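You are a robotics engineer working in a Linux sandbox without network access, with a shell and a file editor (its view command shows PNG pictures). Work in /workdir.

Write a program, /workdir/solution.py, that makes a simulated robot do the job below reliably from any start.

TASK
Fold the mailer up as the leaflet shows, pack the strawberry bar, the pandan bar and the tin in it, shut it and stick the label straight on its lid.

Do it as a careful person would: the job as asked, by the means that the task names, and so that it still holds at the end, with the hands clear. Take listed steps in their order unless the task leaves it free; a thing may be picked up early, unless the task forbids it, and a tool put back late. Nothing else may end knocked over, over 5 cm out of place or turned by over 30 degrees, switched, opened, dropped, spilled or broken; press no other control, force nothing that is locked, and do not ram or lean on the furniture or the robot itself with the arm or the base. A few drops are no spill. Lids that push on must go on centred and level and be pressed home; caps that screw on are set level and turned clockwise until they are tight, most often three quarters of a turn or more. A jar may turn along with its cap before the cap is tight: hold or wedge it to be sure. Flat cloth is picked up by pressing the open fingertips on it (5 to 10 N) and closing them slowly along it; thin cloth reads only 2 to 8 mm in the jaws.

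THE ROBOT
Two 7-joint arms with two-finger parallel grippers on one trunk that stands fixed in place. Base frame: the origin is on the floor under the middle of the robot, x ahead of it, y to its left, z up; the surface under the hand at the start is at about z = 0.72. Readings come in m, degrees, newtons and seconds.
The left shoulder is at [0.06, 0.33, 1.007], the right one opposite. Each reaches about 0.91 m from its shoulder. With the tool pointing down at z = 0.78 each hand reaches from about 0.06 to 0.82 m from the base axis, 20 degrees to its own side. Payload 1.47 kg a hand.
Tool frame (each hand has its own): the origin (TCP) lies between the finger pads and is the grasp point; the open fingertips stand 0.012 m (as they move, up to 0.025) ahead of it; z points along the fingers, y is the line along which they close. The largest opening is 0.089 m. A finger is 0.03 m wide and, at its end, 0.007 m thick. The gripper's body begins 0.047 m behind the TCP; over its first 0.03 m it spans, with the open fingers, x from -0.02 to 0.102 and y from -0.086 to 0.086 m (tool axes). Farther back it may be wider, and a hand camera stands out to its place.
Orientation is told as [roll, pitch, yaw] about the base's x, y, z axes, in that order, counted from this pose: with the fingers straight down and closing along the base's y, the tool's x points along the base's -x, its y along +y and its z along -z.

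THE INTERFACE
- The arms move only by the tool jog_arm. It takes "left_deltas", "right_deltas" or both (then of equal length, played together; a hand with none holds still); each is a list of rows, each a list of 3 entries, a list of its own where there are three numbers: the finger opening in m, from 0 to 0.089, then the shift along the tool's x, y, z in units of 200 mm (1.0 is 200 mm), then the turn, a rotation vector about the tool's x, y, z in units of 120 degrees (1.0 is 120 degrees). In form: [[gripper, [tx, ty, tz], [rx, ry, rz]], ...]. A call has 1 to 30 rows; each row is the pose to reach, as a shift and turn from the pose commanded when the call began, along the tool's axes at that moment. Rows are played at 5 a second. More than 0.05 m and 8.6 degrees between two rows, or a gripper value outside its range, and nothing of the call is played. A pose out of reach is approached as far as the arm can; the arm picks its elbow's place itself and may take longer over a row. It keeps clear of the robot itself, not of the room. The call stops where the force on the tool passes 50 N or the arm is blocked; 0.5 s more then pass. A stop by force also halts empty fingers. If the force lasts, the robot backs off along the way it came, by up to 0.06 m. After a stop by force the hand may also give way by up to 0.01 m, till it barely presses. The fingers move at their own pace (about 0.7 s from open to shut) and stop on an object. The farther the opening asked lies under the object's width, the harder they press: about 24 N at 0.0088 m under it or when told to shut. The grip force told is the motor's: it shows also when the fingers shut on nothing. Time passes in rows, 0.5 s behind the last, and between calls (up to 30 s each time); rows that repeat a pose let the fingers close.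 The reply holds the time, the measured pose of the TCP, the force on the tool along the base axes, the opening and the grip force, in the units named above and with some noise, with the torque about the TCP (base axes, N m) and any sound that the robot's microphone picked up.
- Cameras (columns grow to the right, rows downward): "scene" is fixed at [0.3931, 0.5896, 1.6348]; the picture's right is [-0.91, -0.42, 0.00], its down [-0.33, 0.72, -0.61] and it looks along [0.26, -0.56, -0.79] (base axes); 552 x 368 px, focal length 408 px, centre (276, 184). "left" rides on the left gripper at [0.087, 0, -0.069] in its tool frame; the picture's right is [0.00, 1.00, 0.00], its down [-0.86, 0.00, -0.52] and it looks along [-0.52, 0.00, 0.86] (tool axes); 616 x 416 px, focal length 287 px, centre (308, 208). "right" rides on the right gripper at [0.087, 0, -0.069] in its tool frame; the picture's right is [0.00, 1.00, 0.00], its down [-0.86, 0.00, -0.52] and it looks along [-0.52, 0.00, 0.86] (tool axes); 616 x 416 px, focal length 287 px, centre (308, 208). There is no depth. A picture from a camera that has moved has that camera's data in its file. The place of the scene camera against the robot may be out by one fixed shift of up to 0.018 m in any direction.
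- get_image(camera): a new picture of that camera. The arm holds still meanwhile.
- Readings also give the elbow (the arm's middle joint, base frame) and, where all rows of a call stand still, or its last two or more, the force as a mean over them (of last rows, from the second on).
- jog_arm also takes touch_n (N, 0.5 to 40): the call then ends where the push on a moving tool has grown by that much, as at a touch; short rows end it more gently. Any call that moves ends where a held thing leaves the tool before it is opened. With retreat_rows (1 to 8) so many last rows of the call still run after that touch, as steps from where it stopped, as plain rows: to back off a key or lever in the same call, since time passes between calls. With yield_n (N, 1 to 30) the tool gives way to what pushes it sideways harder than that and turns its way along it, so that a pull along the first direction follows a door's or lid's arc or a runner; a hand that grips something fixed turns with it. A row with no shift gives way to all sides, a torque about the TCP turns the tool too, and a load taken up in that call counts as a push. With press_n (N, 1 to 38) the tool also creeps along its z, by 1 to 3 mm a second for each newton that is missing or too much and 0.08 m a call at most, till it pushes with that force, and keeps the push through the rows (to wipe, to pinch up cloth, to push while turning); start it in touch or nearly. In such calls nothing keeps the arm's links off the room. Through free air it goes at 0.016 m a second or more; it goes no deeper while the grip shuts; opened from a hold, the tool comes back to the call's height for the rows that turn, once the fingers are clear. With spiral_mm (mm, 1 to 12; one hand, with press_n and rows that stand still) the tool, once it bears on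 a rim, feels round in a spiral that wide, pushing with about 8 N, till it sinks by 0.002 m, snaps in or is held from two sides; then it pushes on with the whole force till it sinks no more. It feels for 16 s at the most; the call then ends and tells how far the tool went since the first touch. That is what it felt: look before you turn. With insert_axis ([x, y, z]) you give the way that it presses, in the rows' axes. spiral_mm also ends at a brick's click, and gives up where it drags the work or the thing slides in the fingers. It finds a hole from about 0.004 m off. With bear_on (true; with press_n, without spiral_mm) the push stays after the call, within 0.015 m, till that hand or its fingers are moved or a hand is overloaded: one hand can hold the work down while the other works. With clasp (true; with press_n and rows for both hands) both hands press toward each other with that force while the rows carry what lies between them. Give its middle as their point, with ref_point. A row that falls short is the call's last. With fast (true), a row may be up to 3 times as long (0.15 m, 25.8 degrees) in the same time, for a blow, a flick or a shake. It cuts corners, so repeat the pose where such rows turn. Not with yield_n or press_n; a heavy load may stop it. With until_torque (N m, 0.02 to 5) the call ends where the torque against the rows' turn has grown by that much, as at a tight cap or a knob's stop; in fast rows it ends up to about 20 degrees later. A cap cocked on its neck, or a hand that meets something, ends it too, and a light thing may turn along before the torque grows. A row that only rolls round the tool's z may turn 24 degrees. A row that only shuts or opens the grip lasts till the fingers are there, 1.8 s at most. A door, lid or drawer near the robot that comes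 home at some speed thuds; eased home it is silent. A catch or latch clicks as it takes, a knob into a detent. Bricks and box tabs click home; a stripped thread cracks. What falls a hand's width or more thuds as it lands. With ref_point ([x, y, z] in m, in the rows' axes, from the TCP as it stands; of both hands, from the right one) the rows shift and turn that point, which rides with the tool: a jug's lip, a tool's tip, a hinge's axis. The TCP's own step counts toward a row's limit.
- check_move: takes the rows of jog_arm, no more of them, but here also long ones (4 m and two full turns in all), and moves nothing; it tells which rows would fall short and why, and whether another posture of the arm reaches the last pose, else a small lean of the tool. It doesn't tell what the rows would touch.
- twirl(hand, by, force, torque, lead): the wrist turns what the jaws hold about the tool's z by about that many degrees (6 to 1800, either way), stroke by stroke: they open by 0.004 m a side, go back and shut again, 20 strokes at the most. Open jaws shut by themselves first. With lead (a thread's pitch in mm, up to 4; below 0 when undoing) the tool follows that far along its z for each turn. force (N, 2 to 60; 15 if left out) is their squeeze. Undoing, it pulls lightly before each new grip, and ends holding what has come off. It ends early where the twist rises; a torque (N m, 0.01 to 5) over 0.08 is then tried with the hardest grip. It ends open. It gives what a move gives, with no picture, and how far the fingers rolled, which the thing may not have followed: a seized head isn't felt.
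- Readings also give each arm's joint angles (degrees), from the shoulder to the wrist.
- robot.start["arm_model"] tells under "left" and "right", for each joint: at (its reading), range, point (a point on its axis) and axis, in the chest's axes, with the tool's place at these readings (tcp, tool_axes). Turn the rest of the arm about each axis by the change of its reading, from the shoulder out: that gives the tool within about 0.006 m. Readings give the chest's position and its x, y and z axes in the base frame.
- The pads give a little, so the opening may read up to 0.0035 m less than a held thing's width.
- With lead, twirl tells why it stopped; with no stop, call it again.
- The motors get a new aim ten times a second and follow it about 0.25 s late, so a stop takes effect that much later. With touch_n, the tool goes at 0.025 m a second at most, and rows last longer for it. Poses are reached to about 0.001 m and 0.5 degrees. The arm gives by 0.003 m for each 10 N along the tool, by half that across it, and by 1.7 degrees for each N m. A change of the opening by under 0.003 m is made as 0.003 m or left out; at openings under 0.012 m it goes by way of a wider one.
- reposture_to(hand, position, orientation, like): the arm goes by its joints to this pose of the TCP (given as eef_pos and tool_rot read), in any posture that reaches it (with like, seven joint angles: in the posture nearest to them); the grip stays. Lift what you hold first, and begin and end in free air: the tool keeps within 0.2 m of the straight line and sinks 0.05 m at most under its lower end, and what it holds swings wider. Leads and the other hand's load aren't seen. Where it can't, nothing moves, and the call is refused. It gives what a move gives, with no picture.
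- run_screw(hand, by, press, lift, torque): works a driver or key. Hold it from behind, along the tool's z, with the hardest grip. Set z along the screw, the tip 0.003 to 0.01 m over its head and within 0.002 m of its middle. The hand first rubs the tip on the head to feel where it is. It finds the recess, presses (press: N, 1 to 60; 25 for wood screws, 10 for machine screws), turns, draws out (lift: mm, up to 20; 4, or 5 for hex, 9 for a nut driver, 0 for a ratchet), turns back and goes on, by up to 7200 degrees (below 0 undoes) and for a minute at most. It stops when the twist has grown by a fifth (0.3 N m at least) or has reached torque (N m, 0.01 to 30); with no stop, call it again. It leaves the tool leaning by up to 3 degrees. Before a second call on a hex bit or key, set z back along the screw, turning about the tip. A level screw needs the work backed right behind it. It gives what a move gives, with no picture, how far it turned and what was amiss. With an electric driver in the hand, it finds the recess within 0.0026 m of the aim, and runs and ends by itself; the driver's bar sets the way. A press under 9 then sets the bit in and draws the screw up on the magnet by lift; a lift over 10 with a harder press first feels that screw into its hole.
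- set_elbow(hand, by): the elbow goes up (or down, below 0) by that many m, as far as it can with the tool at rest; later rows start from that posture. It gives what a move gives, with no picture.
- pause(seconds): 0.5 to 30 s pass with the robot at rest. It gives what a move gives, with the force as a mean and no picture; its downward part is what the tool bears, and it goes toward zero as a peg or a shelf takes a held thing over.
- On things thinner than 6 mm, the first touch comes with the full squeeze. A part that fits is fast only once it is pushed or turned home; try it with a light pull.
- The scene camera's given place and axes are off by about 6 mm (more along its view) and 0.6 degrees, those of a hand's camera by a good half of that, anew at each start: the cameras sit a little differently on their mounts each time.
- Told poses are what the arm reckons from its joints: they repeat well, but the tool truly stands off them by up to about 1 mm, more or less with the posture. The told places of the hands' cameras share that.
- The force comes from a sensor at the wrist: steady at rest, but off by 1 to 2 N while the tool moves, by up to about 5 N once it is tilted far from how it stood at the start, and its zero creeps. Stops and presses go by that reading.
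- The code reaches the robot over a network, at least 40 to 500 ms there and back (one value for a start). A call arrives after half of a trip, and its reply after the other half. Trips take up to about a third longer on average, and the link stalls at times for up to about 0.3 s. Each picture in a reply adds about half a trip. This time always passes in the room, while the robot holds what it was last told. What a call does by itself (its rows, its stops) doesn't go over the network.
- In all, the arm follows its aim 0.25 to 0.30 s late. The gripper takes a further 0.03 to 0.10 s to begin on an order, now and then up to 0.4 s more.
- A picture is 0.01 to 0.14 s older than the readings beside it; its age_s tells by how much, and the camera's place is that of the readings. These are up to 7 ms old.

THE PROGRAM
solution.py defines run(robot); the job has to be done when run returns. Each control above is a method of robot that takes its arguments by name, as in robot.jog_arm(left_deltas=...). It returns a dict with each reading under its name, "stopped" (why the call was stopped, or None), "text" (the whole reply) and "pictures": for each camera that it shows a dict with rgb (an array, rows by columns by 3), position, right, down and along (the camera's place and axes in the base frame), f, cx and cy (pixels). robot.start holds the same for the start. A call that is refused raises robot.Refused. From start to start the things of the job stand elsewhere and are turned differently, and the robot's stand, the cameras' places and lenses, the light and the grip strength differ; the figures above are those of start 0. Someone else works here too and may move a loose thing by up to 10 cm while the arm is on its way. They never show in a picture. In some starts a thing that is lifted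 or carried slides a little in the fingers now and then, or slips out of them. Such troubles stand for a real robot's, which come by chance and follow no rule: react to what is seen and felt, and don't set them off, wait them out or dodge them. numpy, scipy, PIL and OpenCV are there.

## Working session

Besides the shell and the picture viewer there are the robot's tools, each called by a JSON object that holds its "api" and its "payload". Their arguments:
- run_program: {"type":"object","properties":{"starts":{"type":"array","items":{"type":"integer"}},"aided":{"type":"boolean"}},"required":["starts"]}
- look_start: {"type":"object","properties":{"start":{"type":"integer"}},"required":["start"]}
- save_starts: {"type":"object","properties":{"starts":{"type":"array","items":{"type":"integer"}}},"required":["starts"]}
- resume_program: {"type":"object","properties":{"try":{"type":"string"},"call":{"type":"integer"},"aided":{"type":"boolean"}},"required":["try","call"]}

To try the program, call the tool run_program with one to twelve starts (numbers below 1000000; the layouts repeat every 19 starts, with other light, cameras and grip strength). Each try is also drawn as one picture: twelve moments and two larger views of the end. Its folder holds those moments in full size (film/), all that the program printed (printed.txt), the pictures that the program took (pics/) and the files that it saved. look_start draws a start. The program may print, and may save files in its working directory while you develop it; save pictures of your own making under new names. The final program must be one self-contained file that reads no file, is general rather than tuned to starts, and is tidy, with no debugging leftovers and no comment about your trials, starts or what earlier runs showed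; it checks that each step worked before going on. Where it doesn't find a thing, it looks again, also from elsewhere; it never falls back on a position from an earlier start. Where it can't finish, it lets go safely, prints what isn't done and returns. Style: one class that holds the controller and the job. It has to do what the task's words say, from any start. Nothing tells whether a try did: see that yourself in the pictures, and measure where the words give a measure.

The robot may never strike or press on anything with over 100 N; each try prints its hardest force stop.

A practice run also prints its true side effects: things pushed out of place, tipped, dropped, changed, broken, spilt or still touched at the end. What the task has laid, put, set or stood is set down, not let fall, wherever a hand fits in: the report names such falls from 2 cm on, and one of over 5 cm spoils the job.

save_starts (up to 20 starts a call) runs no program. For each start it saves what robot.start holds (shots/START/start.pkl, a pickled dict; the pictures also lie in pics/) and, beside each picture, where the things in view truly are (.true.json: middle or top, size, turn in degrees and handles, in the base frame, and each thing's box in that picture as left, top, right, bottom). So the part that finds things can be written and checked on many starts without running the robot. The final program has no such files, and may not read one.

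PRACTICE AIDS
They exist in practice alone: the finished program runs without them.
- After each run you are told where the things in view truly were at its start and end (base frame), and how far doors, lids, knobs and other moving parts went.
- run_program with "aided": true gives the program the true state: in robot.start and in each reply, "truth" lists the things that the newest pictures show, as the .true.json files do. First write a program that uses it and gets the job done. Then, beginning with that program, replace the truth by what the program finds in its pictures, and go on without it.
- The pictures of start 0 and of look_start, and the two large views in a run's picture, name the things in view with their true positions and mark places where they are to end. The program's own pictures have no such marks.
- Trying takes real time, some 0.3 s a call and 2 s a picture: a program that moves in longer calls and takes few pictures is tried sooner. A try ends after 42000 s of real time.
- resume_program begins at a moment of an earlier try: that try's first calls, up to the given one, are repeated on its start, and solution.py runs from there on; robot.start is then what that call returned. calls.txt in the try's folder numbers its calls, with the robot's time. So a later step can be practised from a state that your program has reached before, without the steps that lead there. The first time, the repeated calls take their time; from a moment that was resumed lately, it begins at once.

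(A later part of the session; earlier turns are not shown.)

```bash
cd /workdir && ls && cat mk.sh && wc -l *.py && cat core.py
```

```text
__pycache__
core.py
dev.py
dry.py
e1.py
e2.py
e3.py
e4.py
eye.py
fitk.py
flow.py
fold.py
geo.py
job.py
kin.py
lg.py
lib0.py
lib1.py
lib2.py
m2.py
mk.sh
model.py
old
pack.py
pics
runs
see.py
shape.py
shots
solution.py
st.py
start0
sv.py
t1.py
t10.py
t11.py
t12.py
t13.py
t14.py
t15.py
t16.py
t17.py
t2.py
t3.py
t4.py
t5.py
t6.py
t7.py
t8.py
t9.py
tools_geo.py
tools_list.py
up.py
v
vis.py
#!/bin/bash
# mk.sh "stage stage next:stop" [run number]
cd /workdir
R=""; [ -n "$2" ] && R=$(basename $(ls -d runs/$2*))
python3 - <<P
core=open('core.py').read(); i=core.index('class Job')
import os
parts=[core[:i],open('shape.py').read(),open('eye.py').read(),'\n\n',core[i:]]+[open(f).read() for f in ('see.py','fold.py','pack.py','flow.py') if os.path.exists(f)]
open('job.py','w').write(''.join(parts))
open('solution.py','w').write(''.join(parts)+open('dev.py').read()+open('st.py').read()+'a,b=%r; STAGES=(ALL+["end"])[ALL.index(a):(ALL+["end"]).index(b)]+[b+":stop"]; RESUME=%r; VERBOSE=${V:-0}\n'%('$1'.split(),'$R'))
if '$R':
    import pickle; print('$R call',pickle.load(open('runs/$R/state_'+'$1'.split()[0]+'.pkl','rb'))['n'])
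P
python3 -m py_compile solution.py
   332 core.py
    66 dev.py
    29 dry.py
    24 e1.py
    27 e2.py
    34 e3.py
    14 e4.py
   183 eye.py
    23 fitk.py
    48 flow.py
   214 fold.py
    38 geo.py
  1358 job.py
    29 kin.py
     6 lg.py
    18 lib0.py
   124 lib1.py
   178 lib2.py
    18 m2.py
   110 model.py
   235 pack.py
   166 see.py
   178 shape.py
  1453 solution.py
    28 st.py
    31 sv.py
    17 t1.py
    12 t10.py
    15 t11.py
    18 t12.py
    14 t13.py
    30 t14.py
    18 t15.py
    15 t16.py
    26 t17.py
    22 t2.py
    11 t3.py
    12 t4.py
    19 t5.py
     7 t6.py
    17 t7.py
     8 t8.py
    10 t9.py
    24 tools_geo.py
    13 tools_list.py
    13 up.py
    24 vis.py
  5309 total
import re
from types import SimpleNamespace

import cv2
import numpy as np
from scipy.spatial.transform import Rotation

HANDS = ('left', 'right')
X, Y, Z = np.eye(3)
DOWN = np.diag([-1., 1., -1.])
HALF_TURN = np.diag([-1., -1., 1.])
JOINT_STIFFNESS = np.array([380., 450., 1500., 2500., 1500., 330., 1e4])
OPEN = 89.
CLEAR = 330.


def sin(deg):
    return np.sin(np.radians(deg))


def cos(deg):
    return np.cos(np.radians(deg))


def compass(deg):
    return np.array([cos(deg), sin(deg), 0.])


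def turn(axis, deg):
    return cv2.Rodrigues(np.radians(deg) * np.asarray(axis, float))[0]


def tool(camera, lean_x=0., lean_y=0.):
    """Fingers down, the camera toward a compass angle, the wrist leaning toward +x and +y."""
    return turn(Y, lean_x) @ turn(X, -lean_y) @ turn(Z, camera - 180) @ DOWN


def finger_reach(opening):
    """How far the fingertips stand ahead of the TCP."""
    return np.sqrt(55. ** 2 - (opening / 2 - 9) ** 2) - 29.9


def pose(point, axes, opening=0., offset=(0, 0, 0)):
    """The pose (TCP, axes, opening) that puts a point, offset from between the fingertips, at point."""
    return np.asarray(point, float) - axes @ (offset + finger_reach(opening) * Z), axes, opening


def shifted(p, by):
    return p[0] + by, p[1], p[2]


def up(p, by):
    return shifted(p, by * Z)


def opened(p, opening):
    return p[0], p[1], opening


def flipped(p):
    return p[0], p[1] @ HALF_TURN, p[2]


class Job:
    def __init__(self, robot):
        self.robot = robot
        self.reply = robot.start
        self.aim = {h: self.measured(h) for h in HANDS}
        self.chain = {h: self.read_chain(h) for h in HANDS}
        self.table = 720.
        self.held = {}
        self.cast = {}
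        self.mount = {h: np.zeros(6) for h in HANDS}
        self.place, self.folds = None, {}
        self.edge, self.board, self.label = None, None, None
        self.set_frame((0, 0, 0))

    # ---- frames and readings

    def set_frame(self, place, side=1):
        """Work in the frame at (x, y, yaw) on the table; side -1 mirrors it and swaps the hands."""
        self.origin = np.array([place[0], place[1], self.table])
        self.mirror = np.diag([1., side, 1.])
        self.axes = turn(Z, place[2]) @ self.mirror
        self.side = side
        self.near, self.far = HANDS[::side]

    def to_base(self, p):
        return self.origin + self.axes @ p[0], self.axes @ p[1] @ self.mirror, p[2]

    def to_frame(self, p):
        return self.axes.T @ (p[0] - self.origin), self.axes.T @ p[1] @ self.mirror, p[2]

    def measured(self, hand):
        axes = Rotation.from_euler('xyz', self.reply[hand + '_tool_rot'], degrees=True).as_matrix() @ DOWN
        return 1000 * np.array(self.reply[hand + '_eef_pos']), axes, self.opening(hand)

    def opening(self, hand):
        return float(np.clip(1000 * self.reply[hand + '_grip_width'], 0, OPEN))

    def aimed(self, hand):
        return self.to_frame(self.aim[hand])

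    def actual(self, hand):
        return self.to_frame(self.measured(hand))

    def force(self, hand):
        return self.axes.T @ self.reply[hand + '_contact_force']

    # ---- arm model

    def read_chain(self, hand):
        model, chest = self.robot.start['arm_model'][hand], np.array(self.robot.start['chest position'])
        axis = np.array(model['axis'])
        axis /= np.linalg.norm(axis, axis=1)[:, None]
        cross = np.array([np.cross(np.eye(3), a) for a in axis])
        return dict(at=np.radians(model['at']), limit=np.radians(model['range']), axis=axis, cross=cross,
                    cross2=cross @ cross, point=model['point'] + chest, tcp=model['tcp'] + chest,
                    axes=Rotation.from_matrix(np.array(model['tool_axes']).T).as_matrix())

    def forward(self, hand, q):
        """TCP (m), tool axes, and each joint's point and axis at the joint angles q."""
        c = self.chain[hand]
        d = (q - c['at'])[:, None, None]
        turns = np.eye(3) + np.sin(d) * c['cross'] + (1 - np.cos(d)) * c['cross2']
        rot, shift, points, axes = np.eye(3), np.zeros(3), np.empty((7, 3)), np.empty((7, 3))
        for i in range(7):
            points[i], axes[i] = rot @ c['point'][i] + shift, rot @ c['axis'][i]
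            rot = rot @ turns[i]
            shift = points[i] - rot @ c['point'][i]
        return rot @ c['tcp'] + shift, rot @ c['axes'], points, axes

    def inverse(self, hand, target, q, rest=None):
        """Joint angles near q that reach a base-frame pose, or None."""
        low, high = self.chain[hand]['limit'].T
        for _ in range(40):
            tcp, rot, points, axes = self.forward(hand, q)
            error = np.r_[target[0] / 1000 - tcp, 0.3 * Rotation.from_matrix(target[1] @ rot.T).as_rotvec()]
            jac = np.vstack([np.cross(axes, tcp - points).T, 0.3 * axes.T])
            inv = jac.T @ np.linalg.inv(jac @ jac.T + 1e-4 * np.eye(6))
            step = inv @ error
            if rest is not None:
                pull = 0.3 * (rest - q) * [0, 0, 1, 0, 0.3, 0, 0]
                step += pull - inv @ (jac @ pull)
            size = np.abs(step).max()
            q = np.clip(q + step * min(1, 0.3 / (size + 1e-9)), low + 0.02, high - 0.02)
            if size < 3e-3:
                break
        return q if np.linalg.norm(error) < 0.003 else None

    def posture(self, hand, path):
        """The most comfortable way to follow a path: its ease (degrees to spare) and first joint angles."""
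        c = self.chain[hand]
        targets = [self.to_base(p) for p in path]
        away = targets[0][0] / 1000 - c['point'][0]
        heading = np.degrees(np.arctan2(away[1], away[0])) * c['axis'][0][2]
        best = -99., None
        for elbow, wrist in ((0, 0), (0, 80), (0, -80), (40, 60), (-40, -60), (40, -60), (-40, 60)):
            for spin in (-115, 0, 115):
                rest = np.radians([heading - elbow, 10, elbow, 115, wrist, 60, spin])
                angles = [self.inverse(hand, targets[0], rest, rest)]
                while angles[-1] is not None and len(angles) < len(targets):
                    angles.append(self.inverse(hand, targets[len(angles)], angles[-1]))
                if angles[-1] is None:
                    continue
                q, limit = np.degrees(angles), np.degrees(c['limit'])
                ease = min(40, (q - limit[:, 0]).min(), (limit[:, 1] - q).min(), 1.5 * (178 - q[:, 3].max()),
                           q[:, 3].min() - 25)
                ease -= 0.05 * np.abs(q[:, [2, 4]]).max(0).sum()
                if ease > best[0]:
                    best = ease, q[0]
            if best[0] > 30:
                break
        return best

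    def compliance(self, hand):
        """How many mm the tool gives for each newton on it."""
        tcp, _, points, axes = self.forward(hand, np.radians(self.reply[hand + '_joint angles']))
        jac = self.axes.T @ np.cross(axes, tcp - points).T
        return 1000 * (jac / JOINT_STIFFNESS) @ jac.T + 0.05 * np.eye(3)

    # ---- moves

    def call(self, name, **arguments):
        self.reply = getattr(self.robot, name)(**arguments)
        return self.reply

    def rows(self, paths, step, angle):
        """Cut the hands' paths (of equal length) into rows of at most step mm and angle degrees."""
        last = {h: self.aim[h] for h in paths}
        rows = {h: [] for h in paths}
        for stage in zip(*paths.values()):
            goal = {h: self.to_base(p) for h, p in zip(paths, stage)}
            spin = {h: Rotation.from_matrix(last[h][1].T @ goal[h][1]).as_rotvec(degrees=True) for h in paths}
            count = max(max(np.linalg.norm(goal[h][0] - last[h][0]) / step, np.linalg.norm(spin[h]) / angle)
                        for h in paths)
            count = max(1, int(np.ceil(count - 1e-3)))
            for h in paths:
                for part in np.arange(1, count + 1) / count:
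                    rows[h].append((last[h][0] + part * (goal[h][0] - last[h][0]),
                                    last[h][1] @ turn(spin[h], part), goal[h][2]))
            last = goal
        return rows

    def deltas(self, hand, rows):
        place, axes, _ = self.aim[hand]
        return [[float(g) / 1000, (axes.T @ (p - place) / 200).tolist(),
                 (Rotation.from_matrix(axes.T @ r).as_rotvec(degrees=True) / 120).tolist()] for p, r, g in rows]

    def follow(self, hand, *path, other=None, step=35, angle=7.5, settle=0, carrying=False, **options):
        """Follow the path (and the other hand its own); False where the robot stopped or fell short."""
        paths = {hand: path}
        if other:
            paths[HANDS[hand == 'left']] = other
        rows = {h: r + r[-1:] * settle for h, r in self.rows(paths, step, angle).items()}
        while rows[hand]:
            size = int(np.ceil(len(rows[hand]) / np.ceil(len(rows[hand]) / 22)))
            reply = self.call('jog_arm', **{h + '_deltas': self.deltas(h, r[:size]) for h, r in rows.items()}, **options)
            self.aim.update({h: r[size - 1] for h, r in rows.items()})
            if reply['stopped']:
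                self.recover_aims(rows)
                if carrying or 'held thing left' not in reply['text']:
                    return False
                size = int(re.search(r'in row (\d+)', reply['text']).group(1))
                ahead = self.rows({h: [self.to_frame(r[size - 1])] for h, r in rows.items()}, step, angle)
                rows = {h: ahead[h] + r[size:] for h, r in rows.items()}
            elif 'out of reach' in reply['text'] or 'would meet' in reply['text']:
                self.aim.update({h: opened(self.measured(h), self.aim[h][2]) for h in rows})
                return False
            else:
                rows = {h: r[size:] for h, r in rows.items()}
        return True

    def move(self, hand, *path, **how):
        if not self.follow(hand, *path, **how):
            raise RuntimeError(f'the {hand} arm was stopped on its way')

    def recover_aims(self, moving):
        """A stop makes both arms aim where they stand: take that over, and restore a hold on the card."""
        holds = {h: self.aimed(h) for h in self.held if h not in moving}
        self.aim = {h: opened(self.measured(h), self.aim[h][2]) for h in HANDS}
        stop = self.reply
        for h, at in holds.items():
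            self.follow(h, at, step=5)
        self.reply = {**self.reply, 'text': stop['text']}

    def rise(self, hand, height=CLEAR):
        here = self.aimed(hand)
        if here[0][2] < height - 5:
            self.follow(hand, up(here, height - here[0][2]), step=45)

    def repose(self, hand, target, angles):
        """Go by the joints to a base-frame pose; False where the robot finds no way."""
        place, axes, _ = target
        try:
            self.call('reposture_to', hand=hand, position=(place / 1000).tolist(), like=angles.tolist(),
                      orientation=Rotation.from_matrix(axes @ DOWN).as_euler('xyz', degrees=True).tolist())
        except self.robot.Refused:
            return False
        self.aim[hand] = place, axes, self.aim[hand][2]
        if np.linalg.norm(self.measured(hand)[0] - place) > 10:
            self.recover_aims([hand])
            return False
        return True

    def park(self, hand):
        """Take a hand up and out to its side, into a known posture."""
        sign = 1 if hand == 'left' else -1
        home = np.array([380., 400. * sign, self.table + CLEAR]), tool(0), 0.
        if np.linalg.norm(self.aim[hand][0] - home[0]) > 10:
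            self.rise(hand)
            if not self.repose(hand, home, self.posture(hand, [self.to_frame(home)])[1]):
                self.follow(hand, self.to_frame((home[0], *self.aim[hand][1:])))

    def approach(self, hand, path, height=CLEAR):
        """Bring a hand high over the path's first pose, in a posture that can follow all of it."""
        over = up(path[0], max(0, height - path[0][0][2]))
        ease, angles = self.posture(hand, [over, *path])
        if angles is None:
            raise RuntimeError(f'the {hand} arm cannot reach its work')
        self.rise(hand, height)
        if not self.repose(hand, self.to_base(over), angles):
            self.park(hand)
            if not self.repose(hand, self.to_base(over), angles):
                raise RuntimeError(f'the {hand} arm finds no way to its work')
        return ease

    def touch(self, hand, goal, force=3, step=3):
        """Move toward goal until something is felt; the pose there, or None."""
        start = self.aimed(hand)[0]
        if self.follow(hand, goal, step=step, touch_n=force):
            return None
        way = (goal[0] - start) / np.linalg.norm(goal[0] - start)
        stop = start + (self.actual(hand)[0] - start) @ way * way, *goal[1:]
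        self.aim[hand] = self.to_base(stop)
        return stop

    def bear(self, hand, at, force, tries=3, within=1.5, along=np.eye(3)):
        """Aim past a pose until the force on the tool is the wanted one (along some directions)."""
        give = self.compliance(hand)
        offset = -give @ force
        for _ in range(tries):
            self.move(hand, shifted(at, offset), step=4, settle=1)
            error = along @ (force - self.force(hand))
            if np.linalg.norm(error) < within:
                break
            offset = offset - give @ error

    def hold_down(self, hand, at, force=28):
        """Pin the card to the table with closed fingertips."""
        at = self.touch(hand, up(at, -8), step=4)
        if at is None:
            raise RuntimeError('no card under the holding hand')
        self.held[hand] = at
        self.bear(hand, self.held[hand], force * Z, within=3)

    def let_up(self, hand, by=30):
        at = self.held.pop(hand)
        self.move(hand, at, step=5)
        self.move(hand, up(at, by))

    def withdraw(self):
        """After a setback: ease off, let go and draw both hands back along their fingers."""
        self.held = {}
        for hand in sorted(HANDS, key=lambda h: -self.aim[h][0][2]):
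            here = self.actual(hand)
            self.aim[hand] = self.to_base(opened(self.aimed(hand), here[2]))
            if here[0][2] < CLEAR - 60:
                here = opened(here, min(OPEN, here[2] + 16))
                self.follow(hand, here, step=6, settle=2)
                self.follow(hand, shifted(here, 20 * Z - 70 * here[1][:, 2]), step=12)
            self.rise(hand)
```

```bash
cd /workdir && cat shape.py && cat eye.py
```

```text
def box(x0, x1, y0, y1):
    return [(x0, y0), (x1, y0), (x1, y1), (x0, y1)]


def grown(polygon, by):
    return polygon * (1 + by / np.abs(polygon).max(0))


def prism(polygon, low, high):
    return np.array([(x, y, z) for z in (low, high) for x, y in polygon], float)


def placed(solids, place, height):
    """Solids moved to (x, y, yaw) at a height."""
    axes = turn(Z, place[2]).T
    return [solid @ axes + [place[0], place[1], height] for solid in solids]


# The blank in mm: x toward the lid, y to the left. Each panel: parent, hinge point, hinge axis, outline.
def blank_panels():
    panels = {
        'floor': (None, (0, 0), X, box(-56.4, 56.4, -93, 93)),
        'front': ('floor', (-56.4, 0), Y, box(-131, -56.4, -90, 90)),
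        'back': ('floor', (56.4, 0), -Y, box(56.4, 131.7, -90, 90)),
        'lid': ('back', (131.7, 0), -Y, box(131.7, 241.5, -82, 82)),
        'tuck': ('lid', (241.5, 0), -Y, [(241.5, -77.5), (290, -77.5), (304, -71.5), (310, -57.5),
                                         (310, 57.5), (304, 71.5), (290, 77.5), (241.5, 77.5)])}
    ear = [(58.5, 89.8), (129, 89.8), (127.5, 117), (113.5, 142), (58.5, 142)]
    for side, sign in (('left ', 1), ('right ', -1)):
        for name, parent, hinge, outline in (
                ('back ear', 'back', 89.8, ear),
                ('front ear', 'front', 89.8, [(-x, y) for x, y in ear]),
                ('outer', 'floor', 93, box(-57.5, 57.5, 93, 168.4)),
                ('top', side + 'outer', 168.4, box(-54, 54, 168.4, 175.2)),
                ('inner', side + 'top', 175.2, [(-53.5, 175.2), (53.5, 175.2), (50.5, 248.5), (-50.5, 248.5)]),
                ('wing', 'lid', 81.8, [(134.5, 81.8), (235, 81.8), (212, 147.5), (180, 147.5), (160, 130), (144, 108)])):
            panels[side + name] = parent, (0, sign * hinge), sign * X, [(x, sign * y) for x, y in outline]
    return panels


PANELS = blank_panels()

# Lifting by an edge: fold angle, push on the edge (N), fingertip past the edge, yaw, pitch, roll, opening.
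BACK_LIFT = [(5, 6, 6, -28, 6, 14), (12, 5.5, 6, -27, 8, 16), (22, 5, 6, -26, 10, 18), (35, 4, 7, -23, 10, 20),
             (50, 2, 8, -17, 10, 20), (65, 0, 10, -10, 10, 20), (80, 0, 13, -3, 10, 20), (90, 0, 15, 0, 5, 20)]
FRONT_LIFT = [(12, 6.5, 6, -9, 5, 14, 89), (20, 6.5, 6, -8, 7, 14, 89), (30, 6, 6, -7, 10, 12, 89),
              (40, 5, 7, -5, 12, 10, 89), (48, 4, 8, -3, 14, 8, 76), (55, 3, 9, -2, 14, 8, 60),
              (62, 2, 10, 0, 14, 8, 44), (70, 0, 11, 0, 14, 8, 28)]
SIDE_LIFT = [(5, 4.5, 6, -9, 5, 14, 89), (12, 4, 6, -9, 7, 14, 89), (22, 4, 6, -8, 10, 12, 89),
             (35, 3, 7, -6, 14, 10, 89), (50, 2, 8, -3, 18, 6, 75), (62, 0, 10, 0, 20, 3, 55),
             (74, 0, 12, 0, 20, 0, 35), (84, 0, 12, 0, 20, 0, 18)]
# Bending the back wall over: fold angle, radius, fingertip past that, y, lean toward x, lean toward y.
BACK_CREASE = [(26, 180, 14, 120, 12, 24), (28, 164, 14, 120, 12, 24), (42, 164, 14, 120, 12, 24),
               (56, 164, 14, 120, 12, 24), (70, 164, 14, 120, 10, 24), (84, 164, 14, 120, 10, 24),
               (98, 146, 0, 116, 8, 24), (112, 142, 0, 108, 6, 22), (124, 136, 0, 92, 4, 18),
               (128, 115, 0, 66, 4, 12), (126, 88, 0, 50, 4, 8), (124, 63, 0, 40, 4, 6), (160, 62, 0, 40, 4, 6)]
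# Sweeping an ear: angle round its hinge, radius, height, camera, lean toward x, lean toward y.
EAR_SWEEP = {
    1: [(-68, 50, 14, 0, 12, 44), (-30, 46, 14, 0, 8, 44), (0, 45, 14, 0, 6, 44), (25, 45, 15, 0, 3, 44),
        (45, 45, 17, 3, 0, 45), (65, 45, 19, 6, -3, 46), (85, 44, 22, 10, -5, 46), (105, 44, 22, 14, -6, 46),
        (120, 44, 21, 17, -6, 46), (133, 44, 20, 20, -6, 46)],
    -1: [(-70, 54, 11, 0, -12, 28), (-30, 46, 11, 0, -10, 28), (0, 45, 11, 0, -9, 28), (25, 45, 13, 4, -6, 28),
         (45, 45, 16, 10, -3, 30), (65, 45, 19, 18, 0, 32), (85, 44, 22, 26, 0, 34), (105, 44, 22, 32, 0, 36),
         (120, 44, 21, 36, 0, 38), (133, 44, 20, 38, 0, 40)]}


def panel_frames(folds):
    """Each panel's rotation and shift from the flat blank, for the given fold angles."""
    frames = {None: (np.eye(3), np.zeros(3))}
    for name, (parent, hinge, axis, _) in PANELS.items():
        rot, shift = frames[parent]
        fold, pivot = turn(axis, folds.get(name, 0)), np.array([*hinge, 1.5])
        frames[name] = rot @ fold, shift + rot @ (pivot - fold @ pivot)
    return frames


def panel_point(folds, name, point):
    rot, shift = panel_frames(folds)[name]
    return rot @ point + shift


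SLABS = {name: prism(panel[3], 0, 3) for name, panel in PANELS.items()}


def mailer_solids(folds):
    frames = panel_frames(folds)
    return [slab @ frames[name][0].T + frames[name][1] for name, slab in SLABS.items()]


def hook_axes(outward, aside, yaw, pitch, roll):
    """Fingers closing along a compass angle, the wrist leaning outward by pitch and aside by roll."""
    return turn(Z, outward - aside * yaw) @ turn(Y, pitch) @ turn(X, -aside * roll) @ tool(90)


def on_hinge(hinge, outward, aside, along, angle, radius, depth, yaw, pitch, roll, opening=OPEN):
    """The outer finger's trailing corner against the underside of a panel turned by angle about its hinge."""
    point = (compass(outward) * (hinge + radius * cos(angle) + 1.5 * sin(angle)) + compass(outward + 90) * along
             + Z * (1.5 + radius * sin(angle) - 1.5 * cos(angle)))
    return pose(point, hook_axes(outward, aside, yaw, pitch, roll), opening, (14 * aside, opening / 2, -depth))


def on_wing(angle, radius, depth, yaw, pitch, roll, along=121):
    return on_hinge(56.4, 0, 1, along, angle, radius, depth, yaw, pitch, roll)


def on_front(*how):
    return flipped(on_hinge(56.4, 180, -1, -58, *how))


# Things to pack: width in the jaws, height, the hand's lean, the grip's place along it, its x in the box.
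ITEMS = {'tin': (52, 25, -18, 0, 24), 'strawberry bar': (42, 18, -3, -20, 2), 'pandan bar': (42, 18, -3, -20, 2)}
BAR = np.vstack([prism(box(-49.5, 49.5, -21, 21), 9, 9), prism(box(-44, 44, -18.5, 18.5), 1, 18)])
TIN = prism([26 * compass(angle)[:2] for angle in range(0, 360, 15)], 0, 25)

# Sweeping a lid wing: fold angle, the hand's lean toward x and toward y.
WING_SWEEP = [(-22, 18, 25), (0, 18, 27), (30, 15, 35), (60, 5, 42), (90, -15, 40), (120, -32, 25), (140, -40, 12),
              (156, -42, 3)]


def against(point, normal, axes):
    """Closed fingertips set against a face, over a point of it."""
    return pose(point + normal * (np.abs(normal @ axes) @ [15.5, 6.5, 0]), axes)


def on_lid(lid, name, reach, y=0., tuck=0., height=0.):
    """A point of the lid's or the tuck flap's outer face, reach from its hinge, with the box folded up."""
    return panel_point({'back': 90, 'lid': lid, 'tuck': tuck}, name, (PANELS[name][1][0] + reach, y, height))


LABEL, LABEL_Y, FEEDER_HEIGHT = box(-46, 46, -50, 50), -18., 75.4


def on_label(opening, roll=0.):
    """The lower finger under the label's near left corner, bent up; the label lies about the origin."""
    bend, tip = turn(Y, 40), turn(X, roll)
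    point = [-15.3, 16.7, 0.5] + tip @ bend @ [-15, 18, 0]
    return pose(point, tip @ bend @ turn(Z, -12) @ tool(90, -90), opening, (0, -opening / 2, 0))


def viewpoint(target, distance, *how):
    """The pose at which the hand camera has the target in the middle of what the fingers leave free."""
    axes = tool(*how)
    return np.asarray(target, float) - axes @ [87 - distance * sin(19), 0, distance * cos(19) - 69], axes, 0.


def finger_solids(p):
    """The fingers and knuckles of a hand at a pose."""
    tcp, axes, opening = p
    gap, reach = opening / 2, finger_reach(opening)
    finger = np.vstack([prism(box(-16, 16, gap, gap + 7), reach, reach), prism(box(-19, 19, gap, gap + 28), reach - 56, reach - 38)])
    knuckles = prism(box(-20, 20, -52 - 0.41 * opening, 52 + 0.41 * opening), -60, reach - 54)
    return [solid @ axes.T + tcp for solid in (finger, finger * [1, -1, 1], knuckles)]


# Views for truing up a hand camera: distance, camera, lean toward x, lean toward y.
TRUING_VIEWS = [(440, 205, 0, 0), (400, -80, 0, 25), (400, 0, -25, 0), (380, 90, 0, 10)]
BOARD, FEEDER = box(-100, 100, -75, 75), box(-46, 97, -60, 60)

# Where each stage wants the mailer, seen from the left: the best (x, y, yaw), the leeway in each, the points that
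# need the table under them, and the room that the hands need beside the feeder and beside the lower board.
STAGES = {
    'back': ((400, 40, 12), (45, 90, 9), [(-42, -40), (-18, -205)], [(92, 275, 0, 165)], []),
    'front': ((480, -20, 0), (80, 80, 12), [(-150, 15), (-150, 60), (-32, -205)], [(-60, 60, -285, 0)], []),
    'side': ((455, -40, 0), (55, 70, 9), [(-58, 93), (-58, -93), (-32, 262)],
             [(-160, 230, 0, 275), (-110, 66, 0, 304)], [(-135, 137, 0, 227), (-32, 32, 0, 280)]),
    'pack': ((450, -20, -8), (45, 70, 14), [(-60, 96), (-60, -96)], [], [(-130, 130, -215, 0)]),
    'shut': ((455, 20, 8), (35, 35, 5), [(-60, 96), (-60, -96)], [(-100, 100, -140, 0)], [])}


def clearance(places, side, polygon, rooms):
    """For each place, how far a polygon on the table stays from some rectangles that ride with the mailer."""
    corners = np.array(polygon)[:, :2]
    points = np.linspace(corners, np.roll(corners, 1, 0), 8, endpoint=False).reshape(-1, 2) - places[:, None, :2]
    c, s = cos(places[:, 2:]), sin(places[:, 2:])
    x, y = c * points[..., 0] + s * points[..., 1], side * (c * points[..., 1] - s * points[..., 0])
    return np.min([np.maximum(np.maximum(x0 - x, x - x1), np.maximum(y0 - y, y - y1)).min(1)
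                   for x0, x1, y0, y1 in rooms], 0)


# ---- pictures

def log_colours(rgb):
    """Per pixel: log of red over green, log of green over blue, and the lightness."""
    logs = np.log(cv2.GaussianBlur(rgb.astype(np.float32), (0, 0), 0.6) + 4)
    return logs[..., 0] - logs[..., 1], logs[..., 1] - logs[..., 2], np.exp(logs.mean(2))


def colour_cast(rgb):
    """The tint of the white table, which is the brightest large thing in view."""
    red, yellow, light = log_colours(rgb)
    bright = (light > np.percentile(light, 80)) & (rgb.max(2) < 250)
    return np.median(red[bright]), np.median(yellow[bright])


def ramp(value, low, high):
    return np.clip((value - low) / (high - low), 0, 1)


def filled(image):
    """A colour map without the holes that glare and print leave in it."""
    mask = cv2.morphologyEx((image > 0.5).astype(np.uint8), cv2.MORPH_CLOSE, np.ones((3, 3)))
    cv2.drawContours(mask, cv2.findContours(mask, cv2.RETR_EXTERNAL, cv2.CHAIN_APPROX_SIMPLE)[0], -1, 1, -1)
    return np.maximum(image, cv2.erode(mask, np.ones((3, 3))))


def colour_maps(rgb, cast):
    """How much each pixel looks like each kind of thing, from 0 to 1."""
    red, yellow, light = log_colours(rgb)
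    red, yellow, light = red - cast[0], yellow - cast[1], light / np.percentile(light, 88)
    brown, hue = 1.53 * red + 2.53 * yellow, 0.86 * red - 0.52 * yellow
    card = ramp(brown, 0.1, 0.9) * ramp(np.abs(hue), 0.22, 0.12)
    berry = filled(ramp(hue, 0.18, 0.36))
    return {'card': card, 'light': light,
            'label': ramp(cv2.morphologyEx(light, cv2.MORPH_CLOSE, np.ones((5, 5))), 0.3, 0.9),
            'board': ramp(light, 0.72, 0.55) * ramp(light, 0.15, 0.25) * (1 - card),
            'strawberry bar': berry, 'pandan bar': filled(ramp(-red, 0.1, 0.4)),
            'tin': filled(ramp(brown, 0.25, 0.65) * (1 - cv2.dilate(berry, np.ones((5, 5)))))}


def project(view, points):
    local = (points - view.place) @ view.axes
    return view.centre + view.focal * local[..., :2] / np.maximum(local[..., 2:], 1)


def remounted(view, mount):
    """A camera's place and axes, shifted (mm) and turned (degrees) on its mount."""
    return view.place + view.axes @ mount[:3], view.axes @ turn(mount[3:], 1)


def sample(image, pixels):
    pixels = pixels.astype(np.float32) - 0.5
    return cv2.remap(image, pixels[..., 0], pixels[..., 1], cv2.INTER_LINEAR)


def silhouette(view, solids):
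    """The mask of some convex solids in a view."""
    mask = np.zeros(view.known.shape, np.uint8)
    for solid in solids:
        hull = cv2.convexHull(np.round(8 * project(view, solid) - 4).clip(-1e6, 1e6).astype(np.int32))
        cv2.fillConvexPoly(mask, hull, 1, shift=3)
    return mask.astype(np.float32)


def outline(view, solids):
    """Points along the solids' common outline: the corners they lie between, how far along, and the normals."""
    first, found = 0, []
    for solid in solids:
        pixels = project(view, solid).astype(np.float32)
        ring = cv2.convexHull(pixels, returnPoints=False)[:, 0]
        for a, b in zip(ring, np.roll(ring, -1)):
            along = pixels[b] - pixels[a]
            length = np.linalg.norm(along)
            count = min(int(length / 4), 150)
            found += [(first + a, first + b, (i + 0.5) / count, along[1] / length, -along[0] / length) for i in range(count)]
        first += len(solid)
    found = np.reshape(found, (-1, 5))
    return found[:, :2].astype(int), found[:, 2:3], found[:, 3:]


def refine(views, kind, model, start, spread, spans=(10, 6, 4, 3, 3)):
    """Fit the outline of model(values, view), a list of convex solids, to the edges of one kind of colour.

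    Gives the values and the share of the outline that then lies on an edge.
    """
    start, spread = np.array(start, float), np.array(spread, float)
    values, support = start, 0.
    for span in spans:
        rows, misses, hits = [np.diag(1 / spread)], [(start - values) / spread], []
        for view in views:
            solids = model(values, view)
            ends, part, normal = outline(view, solids)

            def pixels(solids):
                corners = np.vstack(solids)
                return project(view, corners[ends[:, 0]] * (1 - part) + corners[ends[:, 1]] * part)

            if not len(ends):
                continue
            here, steps = pixels(solids), np.arange(-span - 2, span + 2.1, 0.5)
            across = here[:, None] + normal[:, None] * steps[:, None]
            usable = (sample(view.known, across).min(1) > 0.5) & (sample(silhouette(view, solids), across[:, steps == 2])[:, 0] < 0.3)
            profile = sample(view.maps[kind], across)
            fall = np.maximum(profile[:, :-6] - profile[:, 6:], 0)
            middle = steps[3:-3]
            best = np.argmax(fall * (1 - 0.4 * np.abs(middle) / span), 1)
            peak = np.maximum(fall - 0.4 * fall[np.arange(len(best)), best, None], 0) * (np.abs(middle - middle[best, None]) < 2.1)
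            miss = peak @ middle / (peak.sum(1) + 1e-6)
            strong = usable & (fall[np.arange(len(best)), best] > 0.3)
            weight = strong / np.hypot(1, 4 * miss / span)
            slopes = [((pixels(model(values + step, view)) - here) * normal).sum(1) / 0.1 for step in 0.1 * np.eye(len(values))]
            rows.append(np.transpose(slopes) * weight[:, None])
            misses.append(miss * weight)
            hits += list((strong & (np.abs(miss) < 1.5))[usable])
        values = values + np.linalg.lstsq(np.vstack(rows), np.concatenate(misses), rcond=None)[0]
        support = np.sum(hits) / max(len(hits), 20)
    return values, support


def ground_points(middle, half, cell, height):
    steps = cell * np.arange(-half // cell, half // cell + 1)
    x, y = np.meshgrid(middle[0] + steps, middle[1] + steps)
    return np.dstack([x, y, np.full_like(x, height)]).astype(float)


def search(views, kind, points, inside, outside, yaws):
    """The best match, on a level grid of points, for polygons of one colour that lie within others of another.

    Gives (x, y, yaw) and a score that is 1 for a perfect match.
    """
    seen = sum(sample(view.known, project(view, points)) for view in views)
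    evidence = sum(sample((2 * view.maps[kind] - 1) * view.known, project(view, points)) for view in views)
    evidence /= np.maximum(seen, 1)
    cell = points[0, 1, 0] - points[0, 0, 0]
    half = int(max(np.linalg.norm(polygon, axis=1).max() for polygon in outside) / cell) + 1
    best = -1., None
    for yaw in yaws:
        masks = np.zeros((2, 2 * half + 1, 2 * half + 1), np.uint8)
        for mask, polygons in zip(masks, (inside, outside)):
            for polygon in polygons:
                corners = np.array(polygon) @ turn(Z, yaw)[:2, :2].T / cell + half
                cv2.fillPoly(mask, [np.round(8 * corners).astype(np.int32)], 1, shift=3)
        ring = masks[1] > masks[0]
        kernel = (masks[0] / masks[0].sum() - ring / ring.sum()).astype(np.float32) / 2
        score = cv2.filter2D(evidence, -1, kernel, borderType=cv2.BORDER_CONSTANT)
        if score.max() > best[0]:
            best = score.max(), np.r_[points.reshape(-1, 3)[score.argmax(), :2], yaw]
    return best[1], best[0]


def measure_mailer(views, place, folds, expected, table):
    """The mailer's place and fold angles that best explain the card in the views, and the fit's support."""
    folds = {**folds, **expected}
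    names = list(folds)
    start = np.r_[place, list(folds.values())]
    evidence = [(2 * view.maps['card'] - 1) * view.known for view in views]

    def model(values, _=None):
        return placed(mailer_solids(dict(zip(names, values[3:]))), values, table)

    def overlap(values):
        solids = model(values)
        covered = sum(np.vdot(silhouette(view, solids), e) for view, e in zip(views, evidence))
        return covered - 3 * np.abs(values - start)[3:].sum()

    def climb(values, free, sizes):
        best = overlap(values)
        for size in sizes:
            for step in [sign * size * (0.4 if i == 2 else 1) * unit[i] for i in free for sign in (1, -1)] * 2:
                while (score := overlap(values + step)) > best:
                    values, best = values + step, score
        return values

    unit, worked = np.eye(len(start)), [3 + names.index(name) for name in expected]
    values = climb(start, range(3), (8, 3))
    for i in worked:
        values = max((values + (angle - values[i]) * unit[i] for angle in [start[i], *range(0, 131, 10)]), key=overlap)
    values = climb(values, [0, 1, 2, *worked], (16, 6))
    values = climb(values, range(len(start)), (3,))
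    values, support = refine(views, 'card', model, values, [6, 6, 4] + [2] * len(names), (8, 5, 3, 3))
    return values[:3], dict(zip(names, values[3:])), support
```

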